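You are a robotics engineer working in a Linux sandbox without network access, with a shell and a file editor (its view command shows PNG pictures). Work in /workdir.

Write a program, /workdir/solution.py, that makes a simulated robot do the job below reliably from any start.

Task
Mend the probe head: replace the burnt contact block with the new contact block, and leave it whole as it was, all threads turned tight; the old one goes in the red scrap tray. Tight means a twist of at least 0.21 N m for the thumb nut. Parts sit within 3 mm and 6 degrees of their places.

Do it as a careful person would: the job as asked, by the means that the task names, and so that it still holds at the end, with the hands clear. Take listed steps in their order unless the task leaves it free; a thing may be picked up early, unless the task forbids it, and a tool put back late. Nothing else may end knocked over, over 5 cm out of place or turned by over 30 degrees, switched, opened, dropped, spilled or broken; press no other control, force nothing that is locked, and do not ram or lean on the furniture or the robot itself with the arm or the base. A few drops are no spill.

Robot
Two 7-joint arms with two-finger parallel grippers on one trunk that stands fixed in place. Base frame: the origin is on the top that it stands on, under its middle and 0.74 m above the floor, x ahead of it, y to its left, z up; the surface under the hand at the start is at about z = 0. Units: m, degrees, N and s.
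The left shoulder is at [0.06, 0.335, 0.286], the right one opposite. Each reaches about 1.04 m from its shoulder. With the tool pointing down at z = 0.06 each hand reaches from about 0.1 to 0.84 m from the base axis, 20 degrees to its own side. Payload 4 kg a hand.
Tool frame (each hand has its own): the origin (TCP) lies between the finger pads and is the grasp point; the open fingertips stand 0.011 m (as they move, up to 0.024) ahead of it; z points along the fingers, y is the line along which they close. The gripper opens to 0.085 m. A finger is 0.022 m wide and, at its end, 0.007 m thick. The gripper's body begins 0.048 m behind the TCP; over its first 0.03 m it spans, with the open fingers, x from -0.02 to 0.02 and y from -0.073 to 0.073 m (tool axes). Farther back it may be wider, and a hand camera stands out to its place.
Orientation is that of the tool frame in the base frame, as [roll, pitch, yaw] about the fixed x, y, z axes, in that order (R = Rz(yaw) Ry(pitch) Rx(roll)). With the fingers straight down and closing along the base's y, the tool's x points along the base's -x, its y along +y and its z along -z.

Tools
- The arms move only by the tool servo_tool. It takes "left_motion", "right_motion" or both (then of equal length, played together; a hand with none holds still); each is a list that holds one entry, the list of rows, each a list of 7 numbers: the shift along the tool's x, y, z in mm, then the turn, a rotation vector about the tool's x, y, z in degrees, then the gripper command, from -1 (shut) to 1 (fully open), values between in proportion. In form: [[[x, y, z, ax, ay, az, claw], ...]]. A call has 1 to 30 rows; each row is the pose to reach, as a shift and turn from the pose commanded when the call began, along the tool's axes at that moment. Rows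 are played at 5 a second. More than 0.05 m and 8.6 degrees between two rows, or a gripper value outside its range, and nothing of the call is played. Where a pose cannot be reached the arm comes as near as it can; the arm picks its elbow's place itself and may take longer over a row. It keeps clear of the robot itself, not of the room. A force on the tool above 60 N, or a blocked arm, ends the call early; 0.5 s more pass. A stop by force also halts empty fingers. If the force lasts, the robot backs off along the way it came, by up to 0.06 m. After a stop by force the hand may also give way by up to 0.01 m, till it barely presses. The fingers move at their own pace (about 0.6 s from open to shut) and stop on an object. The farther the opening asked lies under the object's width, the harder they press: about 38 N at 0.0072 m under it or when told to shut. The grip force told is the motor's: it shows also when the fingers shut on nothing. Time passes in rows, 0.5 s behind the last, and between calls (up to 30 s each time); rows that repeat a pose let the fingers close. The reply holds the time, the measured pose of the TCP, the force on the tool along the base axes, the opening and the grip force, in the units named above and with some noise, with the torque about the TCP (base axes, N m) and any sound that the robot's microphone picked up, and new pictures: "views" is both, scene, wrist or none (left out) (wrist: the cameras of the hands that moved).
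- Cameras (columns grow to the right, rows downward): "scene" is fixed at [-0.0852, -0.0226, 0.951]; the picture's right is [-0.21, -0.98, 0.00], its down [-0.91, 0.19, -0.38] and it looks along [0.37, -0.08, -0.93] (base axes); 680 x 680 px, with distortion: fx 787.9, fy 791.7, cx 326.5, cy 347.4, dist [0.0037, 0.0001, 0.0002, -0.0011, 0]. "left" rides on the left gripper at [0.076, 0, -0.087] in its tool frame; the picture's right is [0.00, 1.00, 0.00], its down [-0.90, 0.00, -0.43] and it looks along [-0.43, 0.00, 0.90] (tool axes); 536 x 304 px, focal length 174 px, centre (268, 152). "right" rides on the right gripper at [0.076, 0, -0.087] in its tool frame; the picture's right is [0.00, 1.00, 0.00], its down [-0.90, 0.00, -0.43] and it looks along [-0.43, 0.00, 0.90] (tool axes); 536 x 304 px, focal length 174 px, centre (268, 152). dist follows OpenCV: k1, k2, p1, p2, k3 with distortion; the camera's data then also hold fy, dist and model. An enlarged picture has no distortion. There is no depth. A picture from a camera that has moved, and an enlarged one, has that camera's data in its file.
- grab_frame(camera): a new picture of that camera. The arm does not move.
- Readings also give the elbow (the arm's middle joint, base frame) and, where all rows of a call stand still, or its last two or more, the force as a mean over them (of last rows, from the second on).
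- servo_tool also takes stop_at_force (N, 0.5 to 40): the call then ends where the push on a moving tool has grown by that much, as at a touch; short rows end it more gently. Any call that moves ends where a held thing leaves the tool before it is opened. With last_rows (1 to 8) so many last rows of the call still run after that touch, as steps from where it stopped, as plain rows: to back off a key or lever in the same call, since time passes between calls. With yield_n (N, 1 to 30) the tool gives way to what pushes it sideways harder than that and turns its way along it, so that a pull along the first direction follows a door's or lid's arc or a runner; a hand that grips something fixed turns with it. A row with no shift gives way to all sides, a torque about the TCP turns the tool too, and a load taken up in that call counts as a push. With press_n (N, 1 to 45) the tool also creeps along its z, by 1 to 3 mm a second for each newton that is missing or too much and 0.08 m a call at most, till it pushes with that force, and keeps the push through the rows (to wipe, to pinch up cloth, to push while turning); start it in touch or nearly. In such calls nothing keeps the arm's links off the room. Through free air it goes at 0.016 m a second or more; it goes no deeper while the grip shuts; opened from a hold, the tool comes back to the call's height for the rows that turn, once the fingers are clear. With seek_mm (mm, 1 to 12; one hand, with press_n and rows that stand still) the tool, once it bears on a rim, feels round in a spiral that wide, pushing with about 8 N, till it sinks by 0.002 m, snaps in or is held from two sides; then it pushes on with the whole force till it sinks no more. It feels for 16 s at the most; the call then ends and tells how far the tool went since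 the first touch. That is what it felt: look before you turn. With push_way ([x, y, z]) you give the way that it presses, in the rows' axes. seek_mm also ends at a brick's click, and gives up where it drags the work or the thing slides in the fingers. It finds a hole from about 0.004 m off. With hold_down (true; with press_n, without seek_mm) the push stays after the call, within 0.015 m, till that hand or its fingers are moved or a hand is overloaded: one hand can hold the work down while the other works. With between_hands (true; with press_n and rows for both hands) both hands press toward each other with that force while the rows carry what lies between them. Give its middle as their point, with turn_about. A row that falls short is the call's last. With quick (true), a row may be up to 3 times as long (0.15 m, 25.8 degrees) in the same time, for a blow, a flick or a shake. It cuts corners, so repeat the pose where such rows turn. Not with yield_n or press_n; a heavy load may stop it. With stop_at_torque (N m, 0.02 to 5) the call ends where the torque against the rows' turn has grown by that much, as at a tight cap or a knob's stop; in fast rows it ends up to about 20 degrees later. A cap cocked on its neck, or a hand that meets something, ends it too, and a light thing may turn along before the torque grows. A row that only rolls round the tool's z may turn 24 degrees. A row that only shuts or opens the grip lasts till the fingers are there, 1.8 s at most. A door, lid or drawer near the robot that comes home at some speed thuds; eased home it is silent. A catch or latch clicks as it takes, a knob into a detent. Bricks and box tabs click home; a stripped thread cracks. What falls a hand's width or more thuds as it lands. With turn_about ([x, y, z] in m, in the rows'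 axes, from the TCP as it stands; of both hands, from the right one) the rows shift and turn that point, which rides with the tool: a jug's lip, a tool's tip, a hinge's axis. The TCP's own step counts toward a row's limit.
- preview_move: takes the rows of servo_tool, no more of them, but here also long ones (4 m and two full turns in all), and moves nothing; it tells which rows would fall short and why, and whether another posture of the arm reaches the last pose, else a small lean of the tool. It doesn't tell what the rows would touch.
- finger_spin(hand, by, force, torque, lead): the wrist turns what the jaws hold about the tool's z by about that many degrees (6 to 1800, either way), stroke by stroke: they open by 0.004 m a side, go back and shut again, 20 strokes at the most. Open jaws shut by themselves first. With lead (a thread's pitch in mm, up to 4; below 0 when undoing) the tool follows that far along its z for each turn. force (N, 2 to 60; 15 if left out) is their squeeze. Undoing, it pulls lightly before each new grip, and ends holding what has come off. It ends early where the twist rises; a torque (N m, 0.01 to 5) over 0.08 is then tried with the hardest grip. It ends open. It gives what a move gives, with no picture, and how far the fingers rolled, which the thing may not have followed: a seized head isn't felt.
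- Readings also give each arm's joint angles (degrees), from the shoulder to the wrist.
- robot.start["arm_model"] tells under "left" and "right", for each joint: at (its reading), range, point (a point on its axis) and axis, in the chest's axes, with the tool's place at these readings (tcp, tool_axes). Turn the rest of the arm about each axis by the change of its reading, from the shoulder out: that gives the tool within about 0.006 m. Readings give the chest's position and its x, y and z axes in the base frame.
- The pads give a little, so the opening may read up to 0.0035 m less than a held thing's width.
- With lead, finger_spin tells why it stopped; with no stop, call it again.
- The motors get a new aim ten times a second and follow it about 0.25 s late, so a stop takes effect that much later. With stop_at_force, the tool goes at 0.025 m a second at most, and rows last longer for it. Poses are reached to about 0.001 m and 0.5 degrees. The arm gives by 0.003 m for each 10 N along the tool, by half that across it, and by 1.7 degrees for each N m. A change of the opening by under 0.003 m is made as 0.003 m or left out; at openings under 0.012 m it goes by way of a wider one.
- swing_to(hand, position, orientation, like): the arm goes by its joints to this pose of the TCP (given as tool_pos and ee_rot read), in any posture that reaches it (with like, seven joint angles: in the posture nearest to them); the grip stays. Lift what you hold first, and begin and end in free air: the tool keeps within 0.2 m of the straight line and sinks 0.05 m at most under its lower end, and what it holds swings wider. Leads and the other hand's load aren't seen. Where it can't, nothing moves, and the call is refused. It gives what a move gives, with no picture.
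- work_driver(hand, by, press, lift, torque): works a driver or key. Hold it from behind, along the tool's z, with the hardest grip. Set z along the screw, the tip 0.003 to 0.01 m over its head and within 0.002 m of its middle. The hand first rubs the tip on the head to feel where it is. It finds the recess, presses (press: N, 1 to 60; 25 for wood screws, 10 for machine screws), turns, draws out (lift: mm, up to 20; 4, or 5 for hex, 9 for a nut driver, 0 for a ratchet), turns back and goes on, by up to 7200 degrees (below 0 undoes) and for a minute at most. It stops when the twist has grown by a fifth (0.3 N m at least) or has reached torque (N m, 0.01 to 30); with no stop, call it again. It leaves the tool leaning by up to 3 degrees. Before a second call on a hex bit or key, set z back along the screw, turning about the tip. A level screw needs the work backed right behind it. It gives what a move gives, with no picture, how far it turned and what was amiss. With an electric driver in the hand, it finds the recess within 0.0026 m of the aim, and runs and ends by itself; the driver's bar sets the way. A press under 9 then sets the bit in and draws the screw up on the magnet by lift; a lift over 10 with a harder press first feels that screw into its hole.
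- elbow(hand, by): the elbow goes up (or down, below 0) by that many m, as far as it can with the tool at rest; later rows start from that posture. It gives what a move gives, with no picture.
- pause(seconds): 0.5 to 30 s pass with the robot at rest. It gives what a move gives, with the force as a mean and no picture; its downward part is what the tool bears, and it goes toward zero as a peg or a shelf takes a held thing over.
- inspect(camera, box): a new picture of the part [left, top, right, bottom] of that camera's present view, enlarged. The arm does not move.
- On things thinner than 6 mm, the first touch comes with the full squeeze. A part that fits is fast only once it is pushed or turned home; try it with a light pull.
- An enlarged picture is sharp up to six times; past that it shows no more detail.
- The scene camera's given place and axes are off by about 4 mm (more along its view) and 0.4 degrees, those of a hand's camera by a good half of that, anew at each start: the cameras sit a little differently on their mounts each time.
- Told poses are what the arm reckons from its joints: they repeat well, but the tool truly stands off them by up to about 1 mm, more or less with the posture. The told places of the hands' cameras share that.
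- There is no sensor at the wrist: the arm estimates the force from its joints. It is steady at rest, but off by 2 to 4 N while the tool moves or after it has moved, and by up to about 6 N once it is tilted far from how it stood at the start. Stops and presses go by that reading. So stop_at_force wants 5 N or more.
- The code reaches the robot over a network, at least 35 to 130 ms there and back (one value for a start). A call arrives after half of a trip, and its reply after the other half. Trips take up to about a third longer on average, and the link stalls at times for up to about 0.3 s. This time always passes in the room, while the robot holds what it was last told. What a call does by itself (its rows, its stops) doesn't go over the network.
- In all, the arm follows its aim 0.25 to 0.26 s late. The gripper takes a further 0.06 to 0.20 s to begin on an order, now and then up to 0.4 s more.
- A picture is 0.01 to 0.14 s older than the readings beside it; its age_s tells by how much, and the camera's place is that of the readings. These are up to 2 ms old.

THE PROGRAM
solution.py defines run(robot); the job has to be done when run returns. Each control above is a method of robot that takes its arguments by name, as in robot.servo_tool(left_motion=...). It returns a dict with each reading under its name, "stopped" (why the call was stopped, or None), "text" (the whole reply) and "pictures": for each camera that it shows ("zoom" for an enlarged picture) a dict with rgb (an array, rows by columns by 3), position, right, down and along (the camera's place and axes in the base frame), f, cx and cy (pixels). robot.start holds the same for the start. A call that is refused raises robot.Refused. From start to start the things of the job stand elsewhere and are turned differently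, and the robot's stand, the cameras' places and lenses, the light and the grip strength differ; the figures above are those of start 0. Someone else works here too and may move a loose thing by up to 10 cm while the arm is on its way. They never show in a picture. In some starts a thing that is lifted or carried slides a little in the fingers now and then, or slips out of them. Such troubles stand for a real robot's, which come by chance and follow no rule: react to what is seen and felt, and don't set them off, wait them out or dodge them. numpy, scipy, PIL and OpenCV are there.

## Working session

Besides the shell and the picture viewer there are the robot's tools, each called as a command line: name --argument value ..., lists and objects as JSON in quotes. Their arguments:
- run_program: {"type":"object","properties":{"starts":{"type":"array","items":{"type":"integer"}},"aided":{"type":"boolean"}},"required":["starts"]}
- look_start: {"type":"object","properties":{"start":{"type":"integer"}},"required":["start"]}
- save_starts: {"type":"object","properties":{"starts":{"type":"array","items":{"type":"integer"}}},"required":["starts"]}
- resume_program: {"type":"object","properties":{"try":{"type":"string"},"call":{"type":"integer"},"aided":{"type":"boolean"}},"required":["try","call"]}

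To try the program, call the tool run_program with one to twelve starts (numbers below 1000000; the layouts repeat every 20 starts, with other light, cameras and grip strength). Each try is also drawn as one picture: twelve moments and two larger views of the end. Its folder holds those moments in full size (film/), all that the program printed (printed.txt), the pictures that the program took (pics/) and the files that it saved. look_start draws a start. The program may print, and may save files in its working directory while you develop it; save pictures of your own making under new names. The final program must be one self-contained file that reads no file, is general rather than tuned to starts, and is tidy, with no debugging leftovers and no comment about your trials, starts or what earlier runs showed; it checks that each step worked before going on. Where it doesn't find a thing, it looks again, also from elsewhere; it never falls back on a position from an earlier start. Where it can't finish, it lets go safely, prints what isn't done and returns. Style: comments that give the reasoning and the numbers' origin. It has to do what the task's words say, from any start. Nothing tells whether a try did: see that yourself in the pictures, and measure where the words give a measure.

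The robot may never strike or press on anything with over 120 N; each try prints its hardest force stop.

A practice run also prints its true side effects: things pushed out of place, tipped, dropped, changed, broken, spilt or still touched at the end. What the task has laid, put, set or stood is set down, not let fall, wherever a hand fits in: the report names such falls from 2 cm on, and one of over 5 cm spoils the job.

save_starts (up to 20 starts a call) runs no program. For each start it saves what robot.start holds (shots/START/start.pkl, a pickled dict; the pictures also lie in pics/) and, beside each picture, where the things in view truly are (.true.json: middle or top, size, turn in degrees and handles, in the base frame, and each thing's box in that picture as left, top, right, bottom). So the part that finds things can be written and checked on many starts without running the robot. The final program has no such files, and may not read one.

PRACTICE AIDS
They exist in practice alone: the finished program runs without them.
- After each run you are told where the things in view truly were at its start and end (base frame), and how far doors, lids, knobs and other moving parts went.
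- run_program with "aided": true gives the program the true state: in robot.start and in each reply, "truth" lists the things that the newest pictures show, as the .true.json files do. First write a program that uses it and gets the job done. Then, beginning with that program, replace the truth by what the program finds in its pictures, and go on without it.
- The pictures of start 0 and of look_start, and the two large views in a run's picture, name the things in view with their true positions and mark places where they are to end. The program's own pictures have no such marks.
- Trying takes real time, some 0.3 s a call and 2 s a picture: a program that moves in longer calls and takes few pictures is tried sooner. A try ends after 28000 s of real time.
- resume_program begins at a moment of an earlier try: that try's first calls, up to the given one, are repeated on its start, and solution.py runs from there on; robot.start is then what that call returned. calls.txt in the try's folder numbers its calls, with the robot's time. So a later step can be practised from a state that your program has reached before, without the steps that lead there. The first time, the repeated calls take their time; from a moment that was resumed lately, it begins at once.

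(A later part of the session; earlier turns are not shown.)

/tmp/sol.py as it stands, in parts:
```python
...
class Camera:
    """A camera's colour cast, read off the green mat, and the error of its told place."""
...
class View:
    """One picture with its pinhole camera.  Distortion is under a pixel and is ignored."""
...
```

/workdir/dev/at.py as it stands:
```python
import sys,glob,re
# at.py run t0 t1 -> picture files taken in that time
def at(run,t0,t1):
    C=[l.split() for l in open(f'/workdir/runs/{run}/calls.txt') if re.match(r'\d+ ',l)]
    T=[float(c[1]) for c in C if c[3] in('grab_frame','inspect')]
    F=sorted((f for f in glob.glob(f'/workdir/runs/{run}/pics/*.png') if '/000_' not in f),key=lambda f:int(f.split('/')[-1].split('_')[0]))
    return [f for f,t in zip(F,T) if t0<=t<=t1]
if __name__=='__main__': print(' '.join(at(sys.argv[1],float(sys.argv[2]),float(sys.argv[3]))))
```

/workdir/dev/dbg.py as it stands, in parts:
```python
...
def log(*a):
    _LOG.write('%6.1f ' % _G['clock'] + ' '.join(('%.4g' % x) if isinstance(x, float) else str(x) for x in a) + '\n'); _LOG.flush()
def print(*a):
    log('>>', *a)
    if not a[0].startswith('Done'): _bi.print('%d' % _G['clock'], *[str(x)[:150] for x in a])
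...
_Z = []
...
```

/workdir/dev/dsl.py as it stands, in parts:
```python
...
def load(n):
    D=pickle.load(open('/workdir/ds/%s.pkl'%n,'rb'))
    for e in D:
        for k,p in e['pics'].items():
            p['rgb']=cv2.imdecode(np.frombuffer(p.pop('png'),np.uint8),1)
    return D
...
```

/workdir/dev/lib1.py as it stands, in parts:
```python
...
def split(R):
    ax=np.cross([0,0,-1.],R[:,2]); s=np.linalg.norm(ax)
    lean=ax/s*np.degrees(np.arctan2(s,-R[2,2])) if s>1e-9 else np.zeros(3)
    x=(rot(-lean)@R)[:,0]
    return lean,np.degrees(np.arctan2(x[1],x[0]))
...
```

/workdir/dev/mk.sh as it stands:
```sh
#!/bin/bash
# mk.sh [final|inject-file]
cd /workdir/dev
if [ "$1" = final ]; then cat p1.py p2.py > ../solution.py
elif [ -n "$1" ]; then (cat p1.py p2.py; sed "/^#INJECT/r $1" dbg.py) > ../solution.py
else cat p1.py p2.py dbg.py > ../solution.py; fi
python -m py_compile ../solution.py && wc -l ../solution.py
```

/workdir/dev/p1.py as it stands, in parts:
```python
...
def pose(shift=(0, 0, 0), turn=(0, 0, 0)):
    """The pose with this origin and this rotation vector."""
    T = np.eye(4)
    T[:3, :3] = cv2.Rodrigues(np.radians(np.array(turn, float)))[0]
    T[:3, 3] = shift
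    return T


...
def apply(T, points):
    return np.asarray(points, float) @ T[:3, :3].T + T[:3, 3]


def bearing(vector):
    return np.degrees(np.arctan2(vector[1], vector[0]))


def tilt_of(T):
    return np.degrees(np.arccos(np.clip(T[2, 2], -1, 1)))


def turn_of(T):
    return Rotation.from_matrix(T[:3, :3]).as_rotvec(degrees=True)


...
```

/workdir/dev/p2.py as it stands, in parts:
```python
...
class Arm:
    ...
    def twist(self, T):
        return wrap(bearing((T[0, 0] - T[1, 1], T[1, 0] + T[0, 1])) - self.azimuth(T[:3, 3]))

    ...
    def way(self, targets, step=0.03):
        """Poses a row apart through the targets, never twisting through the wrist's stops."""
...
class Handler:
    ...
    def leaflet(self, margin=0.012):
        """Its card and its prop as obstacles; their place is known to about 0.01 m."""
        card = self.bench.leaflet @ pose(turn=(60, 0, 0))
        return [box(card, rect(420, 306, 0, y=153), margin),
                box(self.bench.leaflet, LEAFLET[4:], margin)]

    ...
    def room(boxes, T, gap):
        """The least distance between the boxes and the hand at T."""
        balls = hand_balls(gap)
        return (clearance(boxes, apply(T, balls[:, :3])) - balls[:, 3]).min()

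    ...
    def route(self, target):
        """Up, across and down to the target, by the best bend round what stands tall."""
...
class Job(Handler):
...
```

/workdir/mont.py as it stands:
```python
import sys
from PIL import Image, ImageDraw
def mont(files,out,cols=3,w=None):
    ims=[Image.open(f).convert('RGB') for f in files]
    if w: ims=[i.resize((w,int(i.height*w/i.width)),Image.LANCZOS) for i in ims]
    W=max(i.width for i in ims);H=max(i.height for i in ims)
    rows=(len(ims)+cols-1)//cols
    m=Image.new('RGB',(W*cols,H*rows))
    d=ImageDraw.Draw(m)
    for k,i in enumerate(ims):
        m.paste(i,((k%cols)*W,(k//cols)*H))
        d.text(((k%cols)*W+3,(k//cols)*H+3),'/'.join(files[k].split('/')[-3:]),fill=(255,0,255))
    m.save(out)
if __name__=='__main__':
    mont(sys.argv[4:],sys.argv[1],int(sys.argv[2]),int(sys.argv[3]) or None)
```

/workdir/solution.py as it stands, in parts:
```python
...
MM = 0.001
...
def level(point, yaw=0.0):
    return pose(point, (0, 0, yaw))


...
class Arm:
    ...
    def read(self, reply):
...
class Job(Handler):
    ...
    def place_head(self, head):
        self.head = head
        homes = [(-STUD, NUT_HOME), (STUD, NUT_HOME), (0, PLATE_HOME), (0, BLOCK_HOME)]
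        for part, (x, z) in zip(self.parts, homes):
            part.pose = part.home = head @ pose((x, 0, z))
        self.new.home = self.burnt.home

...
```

View /tmp/m.png

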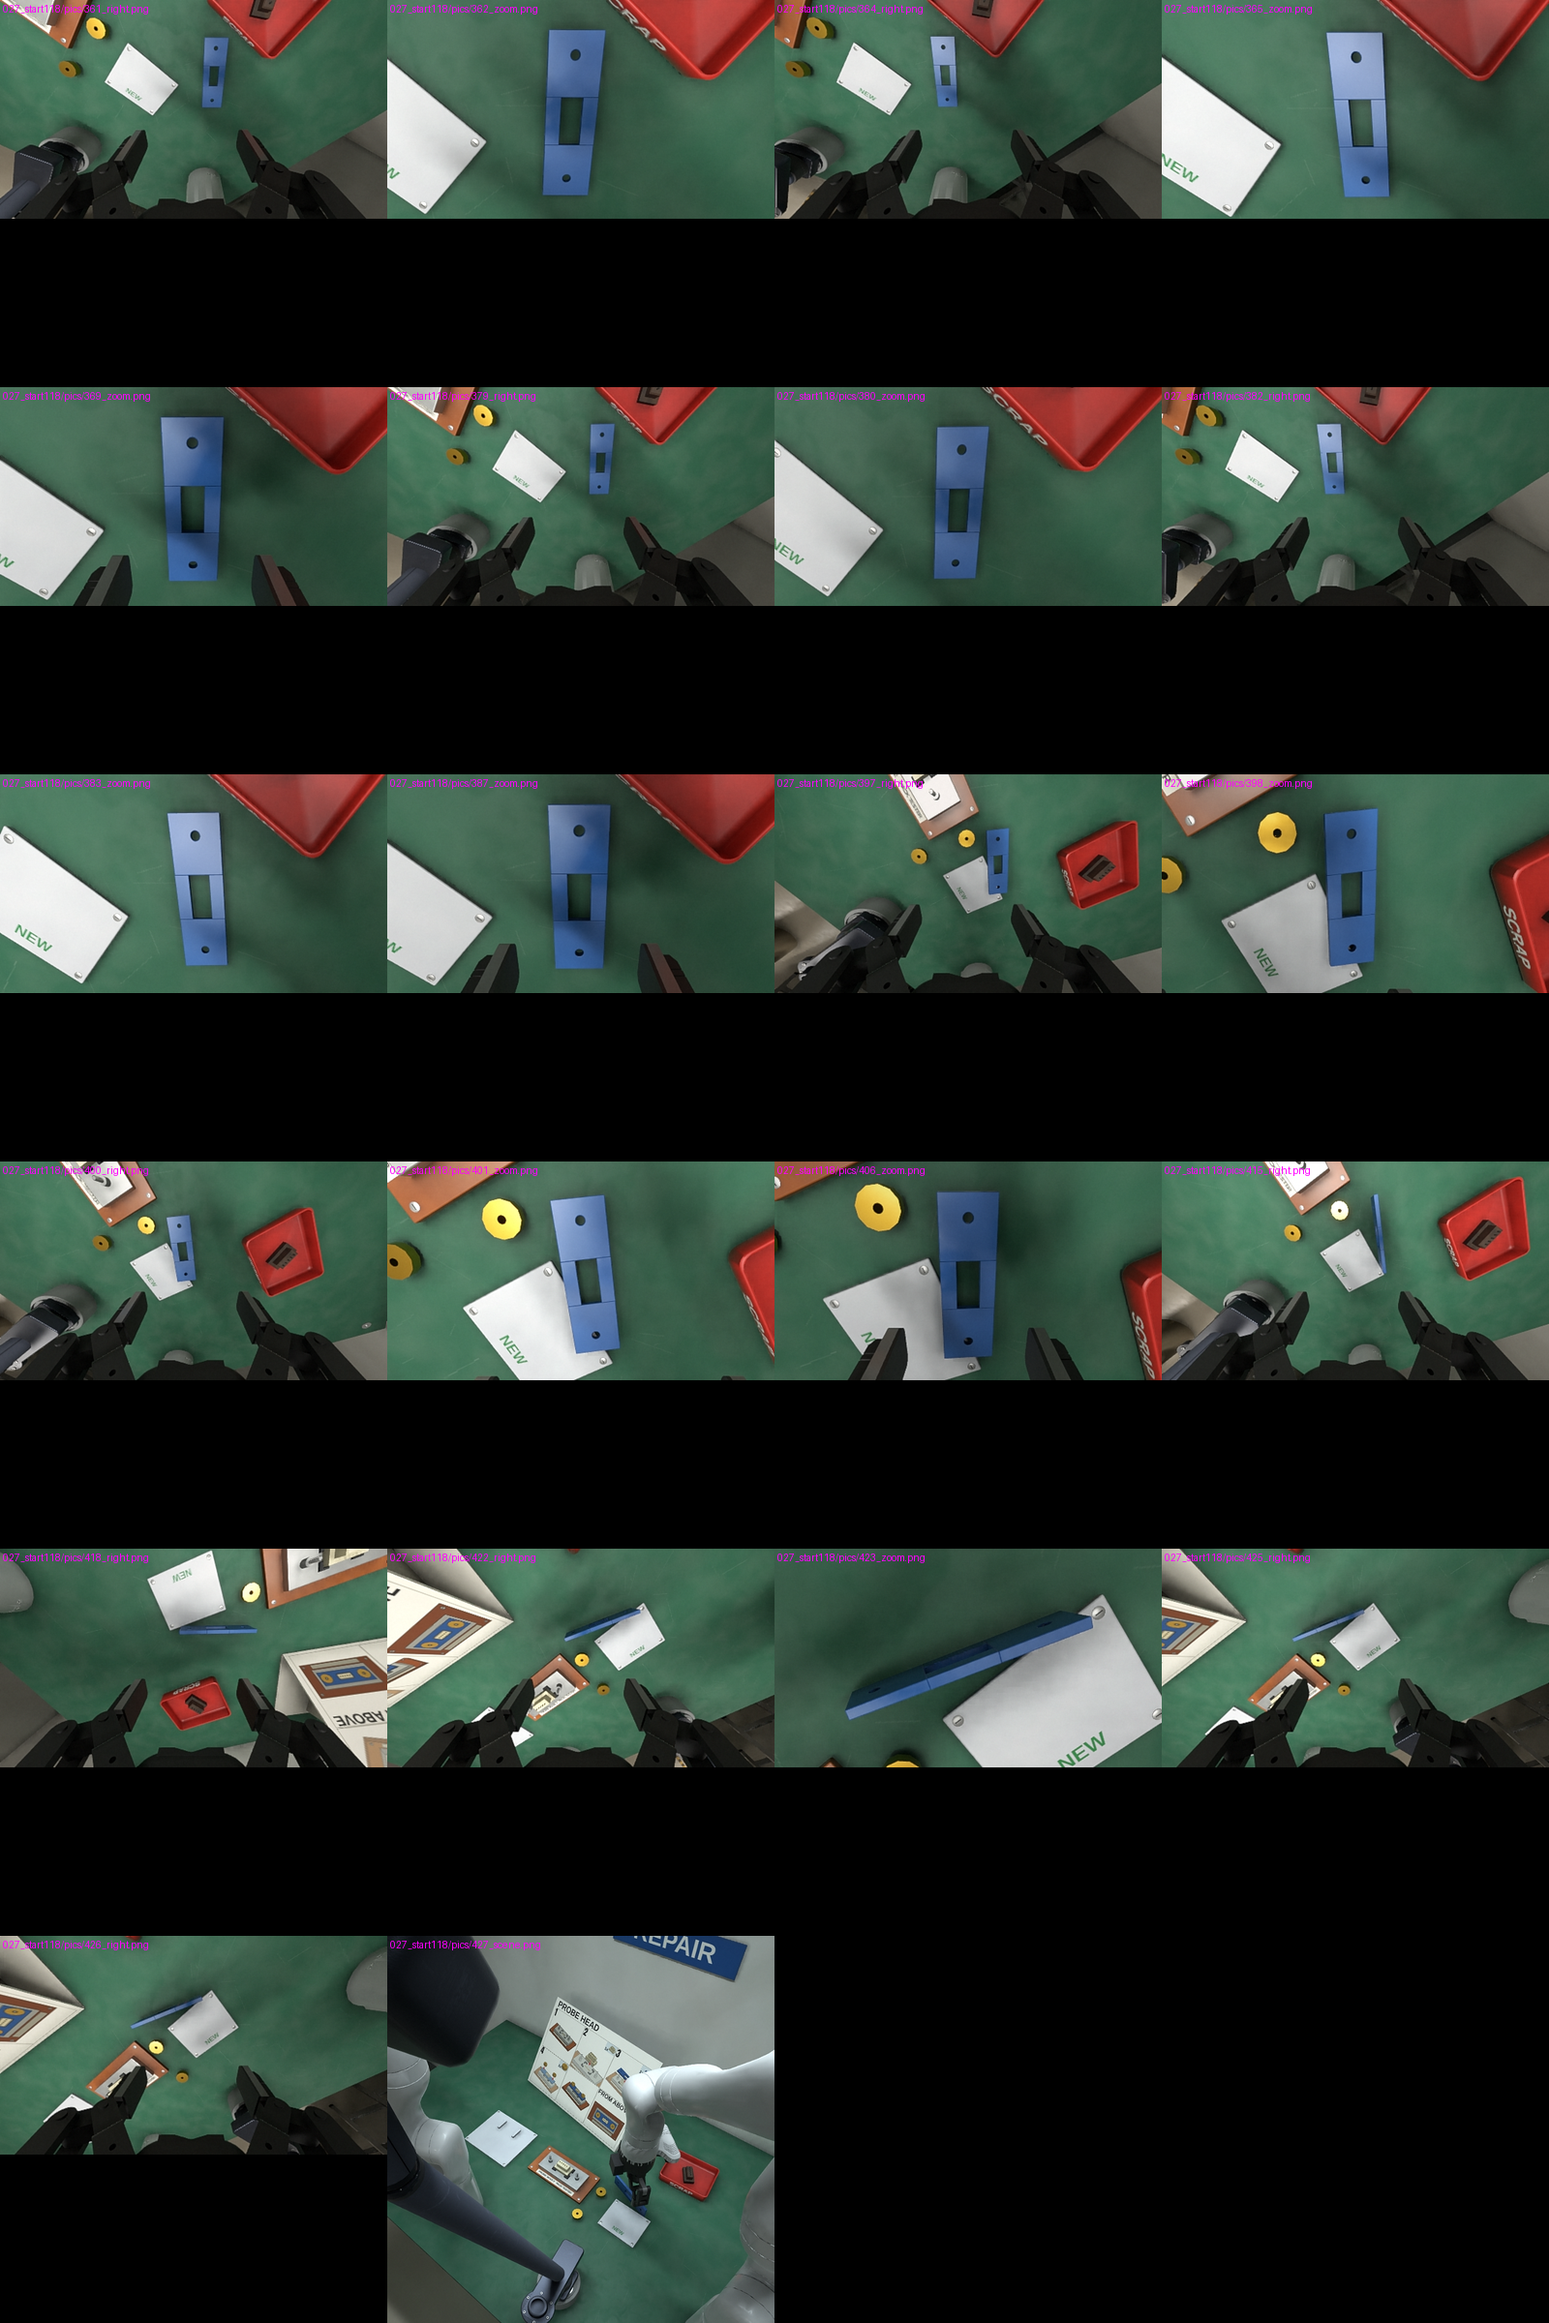

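View /tmp/a.png

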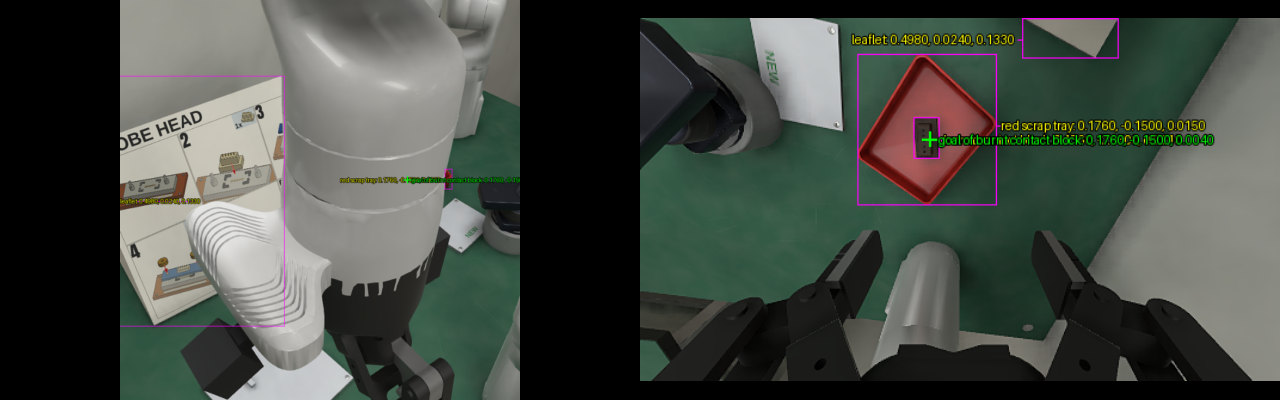

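```bash
cd /workdir && awk '$2>640 && $2<800' runs/027_start116/calls.txt | awk '{printf "%s:%s:%s ", $1,$2,substr($4,1,1)}'; echo; python mont.py /tmp/a.png 4 400 $(python dev/at.py 027_start141 1105 1124)
```

```text
344:641.6:p 345:644.9:s 346:645.0:g 347:645.3:i 348:647.1:s 349:647.3:g 350:647.4:i 351:649.5:p 352:650.7:s 353:652.6:s 354:652.7:i 355:656.8:s 356:658.3:s 357:661.0:s 358:663.6:s 359:663.8:i 360:665.5:s 361:665.7:i 362:667.6:s 363:669.7:s 364:671.4:s 365:671.5:g 366:671.6:g 367:672.8:s 368:673.0:g 369:673.1:g 370:674.3:s 371:674.5:g 372:674.6:g 373:677.6:s 374:678.8:s 375:680.1:s 376:681.5:s 377:681.7:p 378:684.6:s 379:684.7:g 380:684.8:i 381:686.7:s 382:686.8:g 383:687.0:i 384:688.9:p 385:691.6:s 386:691.7:g 387:691.9:i 388:693.7:s 389:693.9:g 390:694.0:i 391:698.1:p 392:699.4:s 393:701.5:s 394:701.6:i 395:705.6:s 396:707.3:s 397:709.9:s 398:710.1:g 399:710.2:g 400:710.5:p 401:712.1:s 402:713.8:s 403:715.5:s 404:716.5:s 405:719.6:s 406:722.6:s 407:723.7:s 408:725.1:s 409:726.4:s 410:726.5:p 411:727.9:s 412:728.1:g 413:728.2:i 414:730.1:s 415:730.2:g 416:730.3:i 417:733.9:p 418:735.1:s 419:736.6:s 420:736.8:i 421:740.6:s 422:741.6:s 423:744.3:s 424:749.5:s 425:751.1:e 426:751.2:i 427:753.1:s 428:753.3:i 429:754.9:s 430:757.1:s 431:763.8:s 432:765.3:s 433:766.3:s 434:767.8:s 435:774.2:s 436:774.3:i 437:775.5:s 438:776.5:s 439:783.1:s 440:784.2:s 441:790.8:s 442:790.9:i 443:792.0:s 444:793.3:s 
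```

View /tmp/a.png

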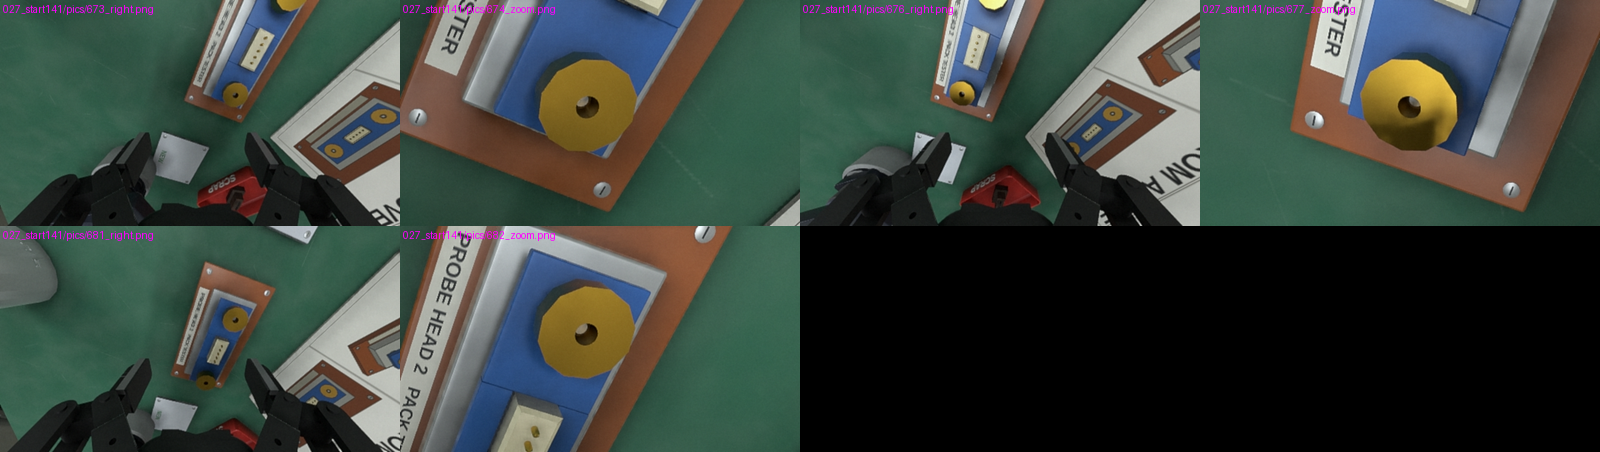

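```bash
cd /workdir && python mont.py /tmp/a.png 4 400 $(python dev/at.py 027_start116 652 755 | tr ' ' '\n' | grep -v scene | sed -n '1p;2p;3p;4p;6p;7p;8p;10p;12p;15p;16p;17p;18p;21p;22p;23p')
```

```text
(no output)
```

View /tmp/a.png

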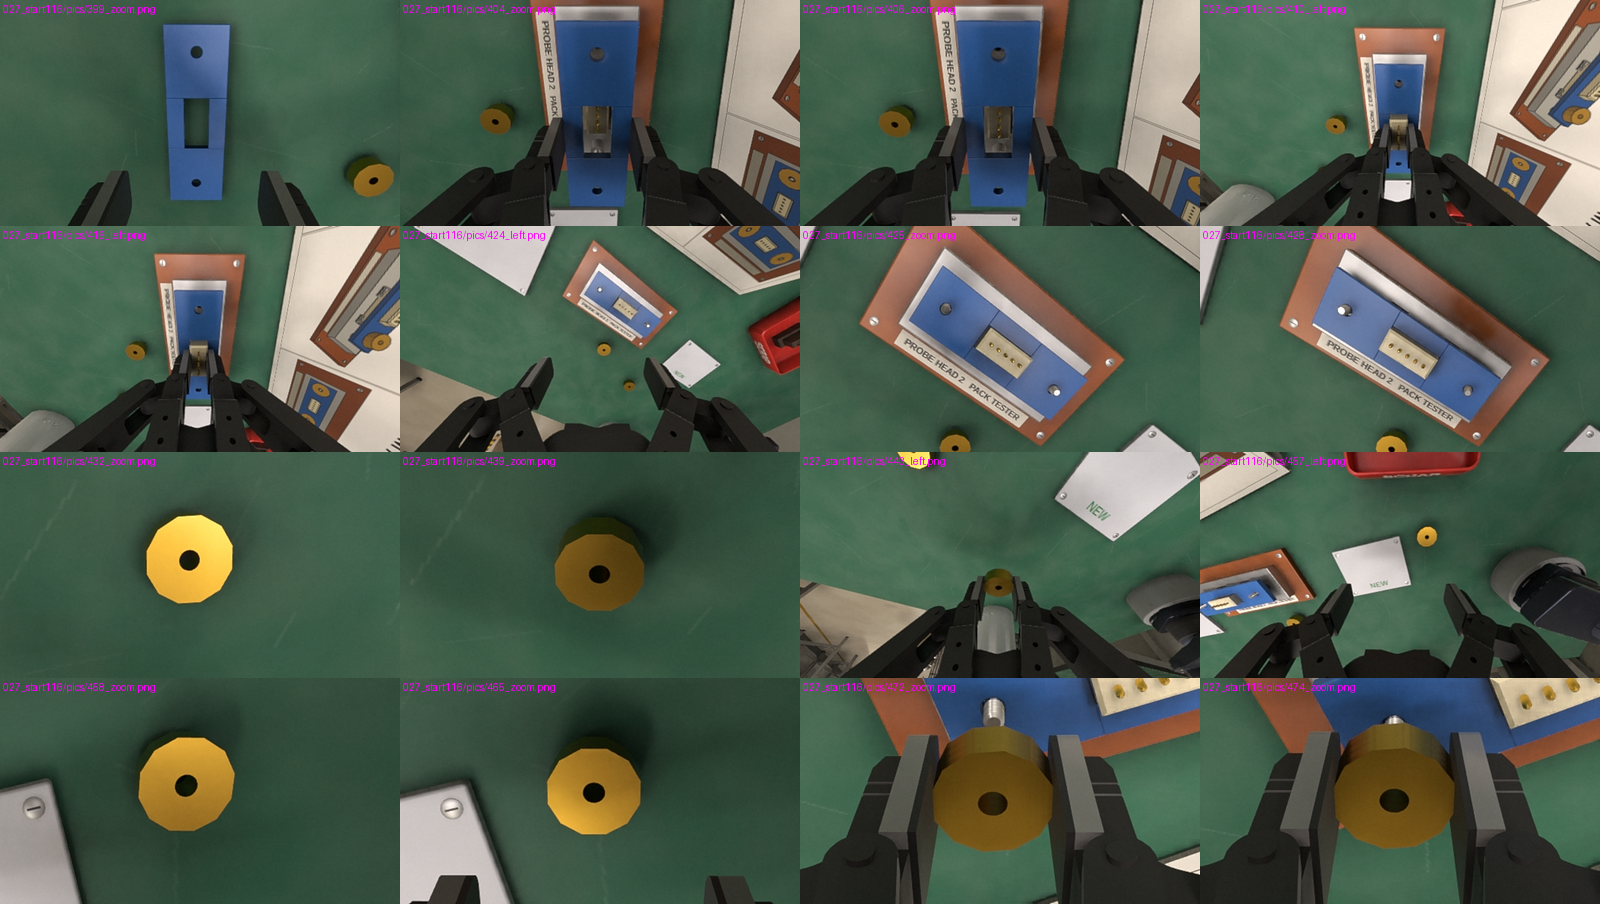

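```bash
cd /workdir && awk '$2>450 && $2<660' runs/026_start106/calls.txt | awk '{printf "%s:%s:%s ", $1,$2,substr($4,1,1)}'; echo; python dev/at.py 026_start106 460 650 | tr ' ' '\n' | grep -v "scene\|zoom" | wc -l;  python mont.py /tmp/a.png 5 330 $(python dev/at.py 026_start106 460 650 | tr ' ' '\n' | grep -v "scene\|zoom")
```

```text
222:451.3:s 223:452.8:e 224:452.8:g 225:452.9:p 226:458.7:s 227:458.8:g 228:458.9:g 229:458.9:g 230:459.1:p 231:462.4:s 232:462.5:g 233:462.6:i 234:464.4:s 235:464.5:g 236:464.6:i 237:468.3:p 238:469.4:s 239:473.8:s 240:473.9:i 241:477.9:s 242:478.9:s 243:480.1:s 244:481.1:s 245:482.3:s 246:483.7:s 247:483.8:p 248:485.3:s 249:486.9:s 250:488.5:s 251:490.1:s 252:491.2:s 253:491.3:g 254:491.4:i 255:493.2:s 256:493.3:g 257:493.4:i 258:497.1:p 259:498.4:s 260:502.8:s 261:502.9:i 262:506.9:s 263:507.9:s 264:510.5:s 265:510.5:g 266:510.6:g 267:510.8:p 268:512.4:s 269:514.0:s 270:515.6:s 271:517.3:s 272:518.9:s 273:520.7:e 274:522.3:s 275:523.9:s 276:524.9:s 277:527.8:s 278:530.7:s 279:531.7:s 280:533.1:s 281:534.3:s 282:534.4:p 283:536.0:s 284:537.5:s 285:539.1:s 286:540.7:s 287:541.8:s 288:541.9:g 289:542.0:i 290:543.8:s 291:543.9:g 292:544.0:i 293:548.2:p 294:549.4:s 295:553.4:s 296:553.5:i 297:557.3:s 298:558.5:s 299:561.0:s 300:561.1:g 301:561.2:g 302:561.4:p 303:563.1:s 304:564.8:s 305:566.7:e 306:568.5:s 307:569.5:s 308:572.5:s 309:575.4:s 310:576.3:s 311:577.7:s 312:578.9:s 313:579.0:p 314:580.6:s 315:582.3:s 316:584.1:s 317:585.7:s 318:587.3:s 319:587.4:g 320:587.4:i 321:589.2:s 322:589.3:g 323:589.4:i 324:592.8:p 325:597.5:s 326:599.2:e 327:599.3:g 328:599.4:i 329:601.1:s 330:601.2:g 331:601.3:i 332:603.3:p 333:604.3:s 334:606.5:s 335:606.6:i 336:609.2:s 337:610.8:s 338:612.6:s 339:612.7:g 340:612.8:g 341:613.0:p 342:616.3:s 343:619.0:s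 344:620.3:s 345:622.2:s 346:622.3:g 347:622.4:g 348:622.6:p 349:625.2:s 350:628.2:s 351:631.0:s 352:632.0:s 353:633.3:s 354:634.5:s 355:634.6:p 356:636.4:s 357:636.4:g 358:636.5:i 359:638.3:s 360:638.4:g 361:638.5:i 362:640.5:p 363:643.5:s 364:643.6:g 365:643.6:i 366:645.5:s 367:645.5:g 368:645.6:i 369:646.2:p 370:650.4:s 371:650.5:g 372:650.6:i 373:652.4:s 374:652.6:g 375:652.6:i 376:658.1:p 377:659.2:s 
18
```

View /tmp/a.png

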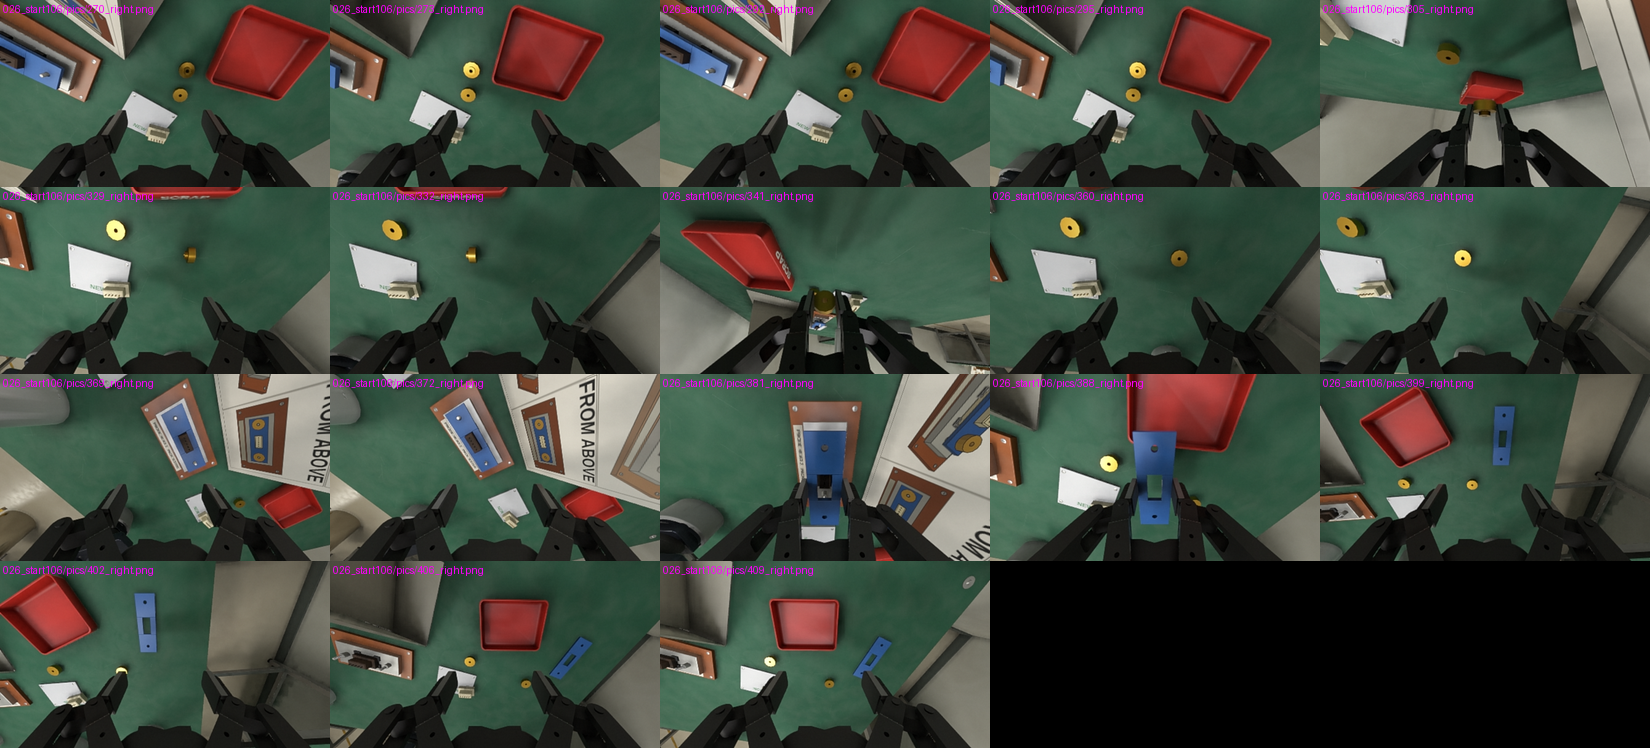

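```bash
cd /workdir && cat dev/t16.py | head -50; cat runs/026_start106/pics/305_right.json; ls shots
```

```text
import sys; sys.path.insert(0,'/tmp')
from sol import *; import pickle,types,re,time
np.set_printoptions(precision=3,suppress=True,linewidth=200)
Arm.jaws=lambda s,g:0; Arm.rise=lambda s,z:0; Arm.back_to_front=lambda s:False; Arm.can_reach=lambda *a:True
def tr(s,T): s.hand.pose=s.hand.aim=T
Job.travel=tr
def P(p,yaw,roll=0,pitch=0): return level(np.array(p)*MM,yaw)@pose(turn=(roll,pitch,0))
for s,head,name,T in ((6,P((280,146,0),-87),'new',P((372,-12,11.4),-98.6,112)),(13,P((311,24,0),-103),'burnt',P((418.3,-210.9,11.5),75.2,113)),(6,P((280,146,0),-87),'new',P((347.9,150.4,12.7),-92.8,132.9)),(11,P((362,124,0),-150),0,P((461.1,32.4,14),106.8,90)),(11,P((362,124,0),-150),0,P((461.1,32.4,14),106.8,-90)),
   (7,P((256,185,0),-78),'plate',P((210.6,121.7,10),-73.9,16.7)),(4,P((343,180,0),-102),'burnt',P((394.7,-15.1,14.1),-45.6,90)),(4,P((343,180,0),-102),'burnt',P((394.7,-15.1,14.1),-45.6,-90))):
    rb=types.SimpleNamespace(start=pickle.load(open('../shots/%d/start.pkl'%s,'rb')),Refused=KeyError)
    j=Job(rb); j.place_head(head); part=getattr(j,name) if name else j.nuts[1]; part.pose=T
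    for k in range(2):
        j.use(j.other); t=time.time()
        try:
            g,a,G,gap=j.plan_pick(part); print(s,j.hand.side,g.width,g.tilt,'slant %d twist %d laid %d'%(180-tilt_of(G),j.hand.twist(G),tilt_of(down((0,0,0),0,g.tilt)@g.hold)),gap,'room %.4f'%j.room(j.leaflet(0),G,gap),'%.1fs'%(time.time()-t))
        except Trouble as e: print(s,e,time.time()-t)
{"position": [0.3235, 0.0172, 0.1039], "right": [0.7315, 0.6818, -0.002], "down": [0.2384, -0.2531, 0.9376], "along": [0.6388, -0.6864, -0.3476], "f": 174.1, "cx": 268.0, "cy": 152.0, "age_s": 0.024}0
10
11
12
13
14
15
16
17
18
19
2
3
4
5
6
7
8
9
```

save_starts --starts '[106,110,116,118]'

```text
shots/106: start.pkl, pics/000_scene.true.json, pics/000_right.true.json, pics/000_left.true.json
shots/110: start.pkl, pics/000_scene.true.json, pics/000_right.true.json, pics/000_left.true.json
shots/116: start.pkl, pics/000_scene.true.json, pics/000_right.true.json, pics/000_left.true.json
shots/118: start.pkl, pics/000_scene.true.json, pics/000_right.true.json, pics/000_left.true.json
```

```bash
cd /workdir/dev && cat p1.py p2.py > /tmp/sol.py && cat > t19.py <<'E'
# path clearance from the leaflet between consecutive pictures of a run
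import sys; sys.path.insert(0,'/tmp')
from sol import *; import pickle,types,json,glob,os
np.set_printoptions(precision=3,suppress=True,linewidth=200)
run=sys.argv[1]; n=int(run.split('start')[1]); lim=float(sys.argv[2])
f='../shots/%d/start.pkl'%n
if not os.path.exists(f): f='../shots/%d/start.pkl'%(n%20)
rb=types.SimpleNamespace(start=pickle.load(open(f,'rb')),Refused=KeyError)
j=Job(rb); j.hand,j.other=j.other,j.hand; j.other.pose=pose((2,2,2))
print(run,j.hand.side,'leaflet middle',apply(j.bench.leaflet,(0,0.0965,0)),bearing(j.bench.leaflet[:,0]))
last=None
for f in sorted(glob.glob(f'../runs/{run}/pics/*_{j.hand.side}.json')):
    d=json.load(open(f)); C=np.eye(4); C[:3]=np.transpose([d[k] for k in("right","down","along","position")]); T=C@inv(j.hand.mount); T=pose(T[:3,3],turn_of(T))
    if last is not None:
        j.hand.aim=last; j.hand.joints=[0]*6+[j.hand.twist(last)*j.hand.wrist_sense]
        P=j.hand.way(j.route(T)); r=[j.room(j.leaflet(0),p,0.06) for p in P]; k=np.argmin(r)
        if r[k]<lim: print(f[-14:],'%.3f'%r[k],k,len(P),P[k][:3,3],'tilt %d'%(180-tilt_of(P[k])),'end',T[:3,3],'tilt %d'%(180-tilt_of(T)))
    last=T
E
python t19.py 026_start106 0.04
```

```text
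026_start106 right leaflet middle [0.461 0.238 0.   ] -94.00000000000001
270_right.json 0.034 12 14 [ 0.36  -0.062  0.111] tilt 0 end [ 0.36  -0.062  0.111] tilt 0
292_right.json 0.033 4 6 [ 0.353 -0.054  0.111] tilt 0 end [ 0.353 -0.054  0.111] tilt 0
295_right.json 0.036 0 6 [ 0.365 -0.07   0.111] tilt 0 end [ 0.402 -0.118  0.11 ] tilt 0
305_right.json 0.016 17 19 [ 0.401 -0.067  0.094] tilt 44 end [ 0.401 -0.067  0.094] tilt 44
329_right.json 0.021 0 21 [ 0.401 -0.067  0.111] tilt 44 end [ 0.323 -0.193  0.111] tilt 0
369_right.json 0.038 10 21 [ 0.385 -0.067  0.162] tilt 0 end [0.231 0.136 0.162] tilt 0
```

```bash
cd /workdir && wc -l runs/024_start81/solution.py; tail -20 runs/024_start81/solution.py | cut -c1-200; grep -h " closed " runs/023_start*/log.txt | awk '{printf "%.3f\n",$3}' | sort | uniq -c | awk '{printf "%s:%s ",$2,$1}'
cat > dev/res.py <<'E'
# res.py start headx heady headyaw main firststep [name:x,y,z,yaw ...] -> dev/rs.py (practice harness for resume_program)
import sys,pickle,base64,zlib
n=sys.argv[1]; blob=base64.b64encode(zlib.compress(open('/workdir/shots/%s/start.pkl'%n,'rb').read())).decode()
open('/workdir/dev/rs.py','w').write(f'''
import base64 as _b64, zlib as _zl
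_S0 = _pk.loads(_zl.decompress(_b64.b64decode("{blob}")))
_init, _steps = Job.__init__, Job.steps
def _init2(s, robot):
    robot.start = _S0; _init(s, robot); now = robot.pause(seconds=0.5)
    if s.hand.side != "{sys.argv[5]}": s.hand, s.other = s.other, s.hand
    for a in (s.hand, s.other): a.read(now); a.aim = a.pose; a.claw = 0.5
    s.place_head(level(({sys.argv[2]} * MM, {sys.argv[3]} * MM, 0), {sys.argv[4]}))
    for e in {sys.argv[7:]}:
        k, v = e.split(':'); v = [float(x) for x in v.split(',')]
        (s.nuts[int(k)] if k.isdigit() else getattr(s, k)).pose = level(np.array(v[:3]) * MM, v[3])
Job.__init__ = _init2
Job.steps = lambda s: _steps(s)[{sys.argv[6]}]
''')
E
python dev/res.py 118 275 148.3 -98 right 7:8 0:180,51,8,0 1:270,25,8,0 burnt:443,-168,21,-156 new:275,148,41,-98 tray:443,-168,15,-94 plate:290,-45,20,0 && dev/mk.sh rs.py
```

```text
1486 runs/024_start81/solution.py
        def show(n): _bi.print(n, np.int32(h.pose[:3, 3] / MM), int(h.twist(h.pose)), np.int32(h.joints))
        show('start')
        for a, b in (((0.165, 0.04, 0.1), (0.224, 0.096, 0.1)), ((0.08, 0.14, 0.1), (0.224, 0.096, 0.1))):
          for chunk in (30, 4):
            s.travel(h.down(np.array(a), 0)); show('A')
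            T = h.down(np.array(b), 120); R = s.route(T); _bi.print('bend', R[1][:3, 3] / MM)
            P = h.way(R)
            for k in range(0, len(P), chunk):
                h.play(P[k:k + chunk]); show('  ')
    return [('ex', ex)]
Job.steps = _steps
_run = run
def run(robot):
    try: _run(_Robot(robot))
    except Exception: _bi.print(_tb.format_exc()[-900:]); log(_tb.format_exc())
    _bi.print('clock %d calls %d real %d' % (_G['clock'], _G['n'], _time.time() - _G['t0']))
    _pk.dump(_FITS[:70], open('fits.pkl', 'wb'))
    for k in range(0, min(len(_IMS), 216), 36):
        ims = _IMS[k:k + 36]; ims += [ims[0] * 0] * (-len(ims) % 6)
        cv2.imwrite('sheet%d.jpg' % (k // 36), np.vstack([np.hstack(ims[i:i + 6]) for i in range(0, len(ims), 6)])[..., ::-1])
0.011:1 0.012:2 0.016:42 0.025:8 0.026:137 0.027:31 0.028:290 0.036:5 0.037:1 0.040:27 0.048:12 1516 ../solution.py
```

```bash
cd /workdir && cat >> dev/rs.py <<'E'
_co = Job.close_on
def _co2(s, part, T, w):
    try: _co(s, part, T, w)
    finally: log('Z', *_Z[-5:])
    raise KeyError('enough')
Job.close_on = _co2
_lo = Job.locate; _N = []
def _lo2(s, p):
    _N.append(1)
    if len(_N) > 1: raise KeyError('enough')
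    _lo(s, p)
Job.locate = _lo2
E
dev/mk.sh rs.py
```

```text
1528 ../solution.py
```

resume_program --try "027_start118" --call 353 --aided true

```text
start 118: the program ran to its end; ended at 623 s after 18 calls; force stops 0; side effects: none; picture: runs/029_start118/film.png
truly, at the start (base frame, m): new contact block middle [0.142, 0.182, 0.017], turned -51.0 degrees; clamp plate middle [0.275, 0.148, 0.039], turned -98.0 degrees; thumb nut middle [0.282, 0.196, 0.05], turned -98.0 degrees; thumb nut middle [0.268, 0.101, 0.05], turned -98.0 degrees; burnt contact block middle [0.275, 0.148, 0.04], turned -98.0 degrees; red scrap tray top [0.443, -0.168, 0.004], turned -94.0 degrees; red scrap tray middle [0.443, -0.168, 0.015], turned -94.0 degrees; leaflet middle [0.571, 0.222, 0.133], turned -108.0 degrees
truly, at the end (base frame, m): new contact block middle [0.275, 0.148, 0.041], turned -99.0 degrees; clamp plate middle [0.296, -0.05, 0.02], turned -117.0 degrees; thumb nut middle [0.18, 0.051, 0.008], turned 153.0 degrees; thumb nut middle [0.27, 0.025, 0.008], turned 143.0 degrees; burnt contact block middle [0.443, -0.168, 0.021], turned -156.0 degrees; red scrap tray top [0.443, -0.168, 0.004], turned -94.0 degrees; red scrap tray middle [0.443, -0.168, 0.015], turned -94.0 degrees; leaflet middle [0.571, 0.222, 0.133], turned -108.0 degrees
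620   the jaws missed the clamp plate
Traceback (most recent call last):
  File "solution.py", line 1522, in run
    try: _run(_Robot(robot))
         ~~~~^^^^^^^^^^^^^^^
  File "solution.py", line 1412, in run
    steps[0][1]()
    ~~~~~~~~~~~^^
  File "solution.py", line 1121, in <lambda>
    ("fit the clamp plate", lambda: self.mount(self.plate)),
                                    ~~~~~~~~~~^^^^^^^^^^^^
  File "solution.py", line 1388, in mount
    self.move(part, arrived, deliver, any_hand=False)
    ~~~~~~~~~^^^^^^^^^^^^^^^^^^^^^^^^^^^^^^^^^^^^^^^^
  File "solution.py", line 1316, in move
    self.locate(part)
    ~~~~~~~~~~~^^^^^^
  File "solution.py", line 1517, in _lo2
    if len(_N) > 1: raise KeyError('enough')
                    ^^^^^^^^^^^^^^^^^^^^^^^^
KeyError: 'enough'

clock 623 calls 18 real 442
```

```bash
cd /workdir && cut -c1-220 runs/029_start118/log.txt; awk '{d=$2-p; p=$2; if($4=="swing_to") print}' runs/027_start118/calls.txt; awk '$2>1150 && $2<1190' runs/027_start118/calls.txt | awk '{printf "%s:%s:%s ", $1,$2,substr($4,1,2)}'; ls runs/027_start118/film; tail -3 runs/027_start118/calls.txt
```

```text
   0.0 main right
 604.1 parked left [280.2 580.1 419.8] y48.2 t179.8 [-15.5, 2.0, 35.1, 84.2, -1.0, 94.1, 2.3]
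 608.5 fit2 clamp pla 0.79 [288.7 -48.8  10.4] y-120.0 t0.0 ERR [-2.3  1.2  3.4] y-0.0 t6
 608.5 fit2 clamp pla 0.89 [288.9 -48.8   9.4] y60.4 t6.1 ERR [-2.1  1.2  2.4] y0.4 t6
 608.5 fit2 clamp pla 0.88 [288.9 -48.7   9.7] y60.4 t6.7 ERR [-2.1  1.3  2.7] y0.4 t6
 608.5 fit2 clamp pla 0.86 [289.  -48.6  10.3] y60.3 t7.8 ERR [-2.   1.4  3.3] y0.3 t6
 608.5 fit2 clamp pla 0.89 [288.9 -48.7   9.4] y60.4 t6.0 ERR [-2.1  1.3  2.4] y0.4 t6
 608.5 EXAM clamp plate 0 0.89 [288.9 -48.7   9.4] y60.4 t0.0
 608.5 PICK clamp plate w 0.04 tilt 0 sq True [288.9 -48.7  26.2] y60.4 t180.0 twist 8 gap 0.058 hold [ 0.  -0.  16.8] y-0.0 t180.0
 613.5 still clamp plate True
 620.8 Z 161.7/-1 100.1/0 26.4/-1 31.7/9 31.7/-1
 620.8 >>   the jaws missed the clamp plate
 623.2 Traceback (most recent call last):
  File "solution.py", line 1522, in run
    try: _run(_Robot(robot))
         ~~~~^^^^^^^^^^^^^^^
  File "solution.py", line 1412, in run
    steps[0][1]()
    ~~~~~~~~~~~^^
  File "solution.py", line 1121, in <lambda>
    ("fit the clamp plate", lambda: self.mount(self.plate)),
                                    ~~~~~~~~~~^^^^^^^^^^^^
  File "solution.py", line 1388, in mount
    self.move(part, arrived, deliver, any_hand=False)
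    ~~~~~~~~~^^^^^^^^^^^^^^^^^^^^^^^^^^^^^^^^^^^^^^^^
  File "solution.py", line 1316, in move
    self.locate(part)
    ~~~~~~~~~~~^^^^^^
  File "solution.py", line 1517, in _lo2
    if len(_N) > 1: raise KeyError('enough')
                    ^^^^^^^^^^^^^^^^^^^^^^^^
KeyError: 'enough'

819:1150.7:se 820:1150.7:gr 821:1150.8:pr 822:1154.2:se 823:1154.2:gr 824:1154.3:pr 825:1160.0:se 826:1161.4:el 827:1161.4:gr 828:1161.5:gr 829:1161.5:gr 830:1161.6:pr 831:1165.8:se 832:1165.8:gr 833:1165.9:gr 834:1165.9:pr 835:1168.5:se 836:1168.5:gr 837:1168.6:gr 838:1168.7:pr 839:1171.6:se 840:1171.7:gr 841:1171.7:gr 842:1171.8:pr 843:1176.1:se 844:1176.2:gr 845:1176.2:gr 846:1176.3:pr 847:1178.8:se 848:1179.7:el 849:1179.7:gr 850:1179.8:gr 851:1179.9:pr 852:1182.4:se 853:1183.3:el 854:1183.3:gr 855:1183.3:gr 856:1185.8:se 857:1186.6:el 858:1186.6:pr 00_0s.png
01_319s.png
02_720s.png
03_888s.png
04_976s.png
05_1054s.png
06_1108s.png
07_1166s.png
08_1180s.png
09_1244s.png
10_1292s.png
11_1315s.png
963 1309.4 s preview_move
964 1315.2 s servo_tool
965 1315.2 s grab_frame
```

```bash
cd /workdir/dev && cat > t20.py <<'E'
import sys; sys.path.insert(0,'/tmp')
from sol import *; import json,glob,types
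from at import at
def pic(f):
    d=json.load(open(f[:-3]+'json')); d['rgb']=cv2.imread(f)[...,::-1].copy(); return d
out=[]
for run,t in (('026_start100',560),('026_start101',500),('026_start105',500),('026_start108',500),('027_start112',500),('027_start116',684),('027_start117',560),('027_start118',604),('027_start141',500),('027_start153',560),('026_start107',500),('026_start109',500)):
    f=[x for x in at(run,t,t+60) if 'left' in x or 'right' in x][0]; side=f.split('_')[-1][:-4]
    cam=Camera(types.SimpleNamespace(start=dict(pictures={side:pic(f'/workdir/runs/{run}/pics/000_{side}.png')})),side)
    v=View(pic(f),cam); a,b,g=v.chroma; m=(abs(a)<0.15)&(abs(b)<0.15)&(g>0.8)
    im=v.rgb.copy(); im[m]=im[m]//2+np.uint8([127,0,127]); out.append(cv2.resize(im,(400,227)))
cv2.imwrite('/tmp/a.png',np.vstack([np.hstack(out[i:i+4]) for i in (0,4,8)])[...,::-1])
E
python t20.py; cd ..; python mont.py /tmp/m.png 3 536 $(python dev/at.py 026_start104 516 528| tr ' ' '\n' | grep zoom) $(python dev/at.py 026_start104 584 598| tr ' ' '\n' | tail -3)
```

```text
(no output)
```

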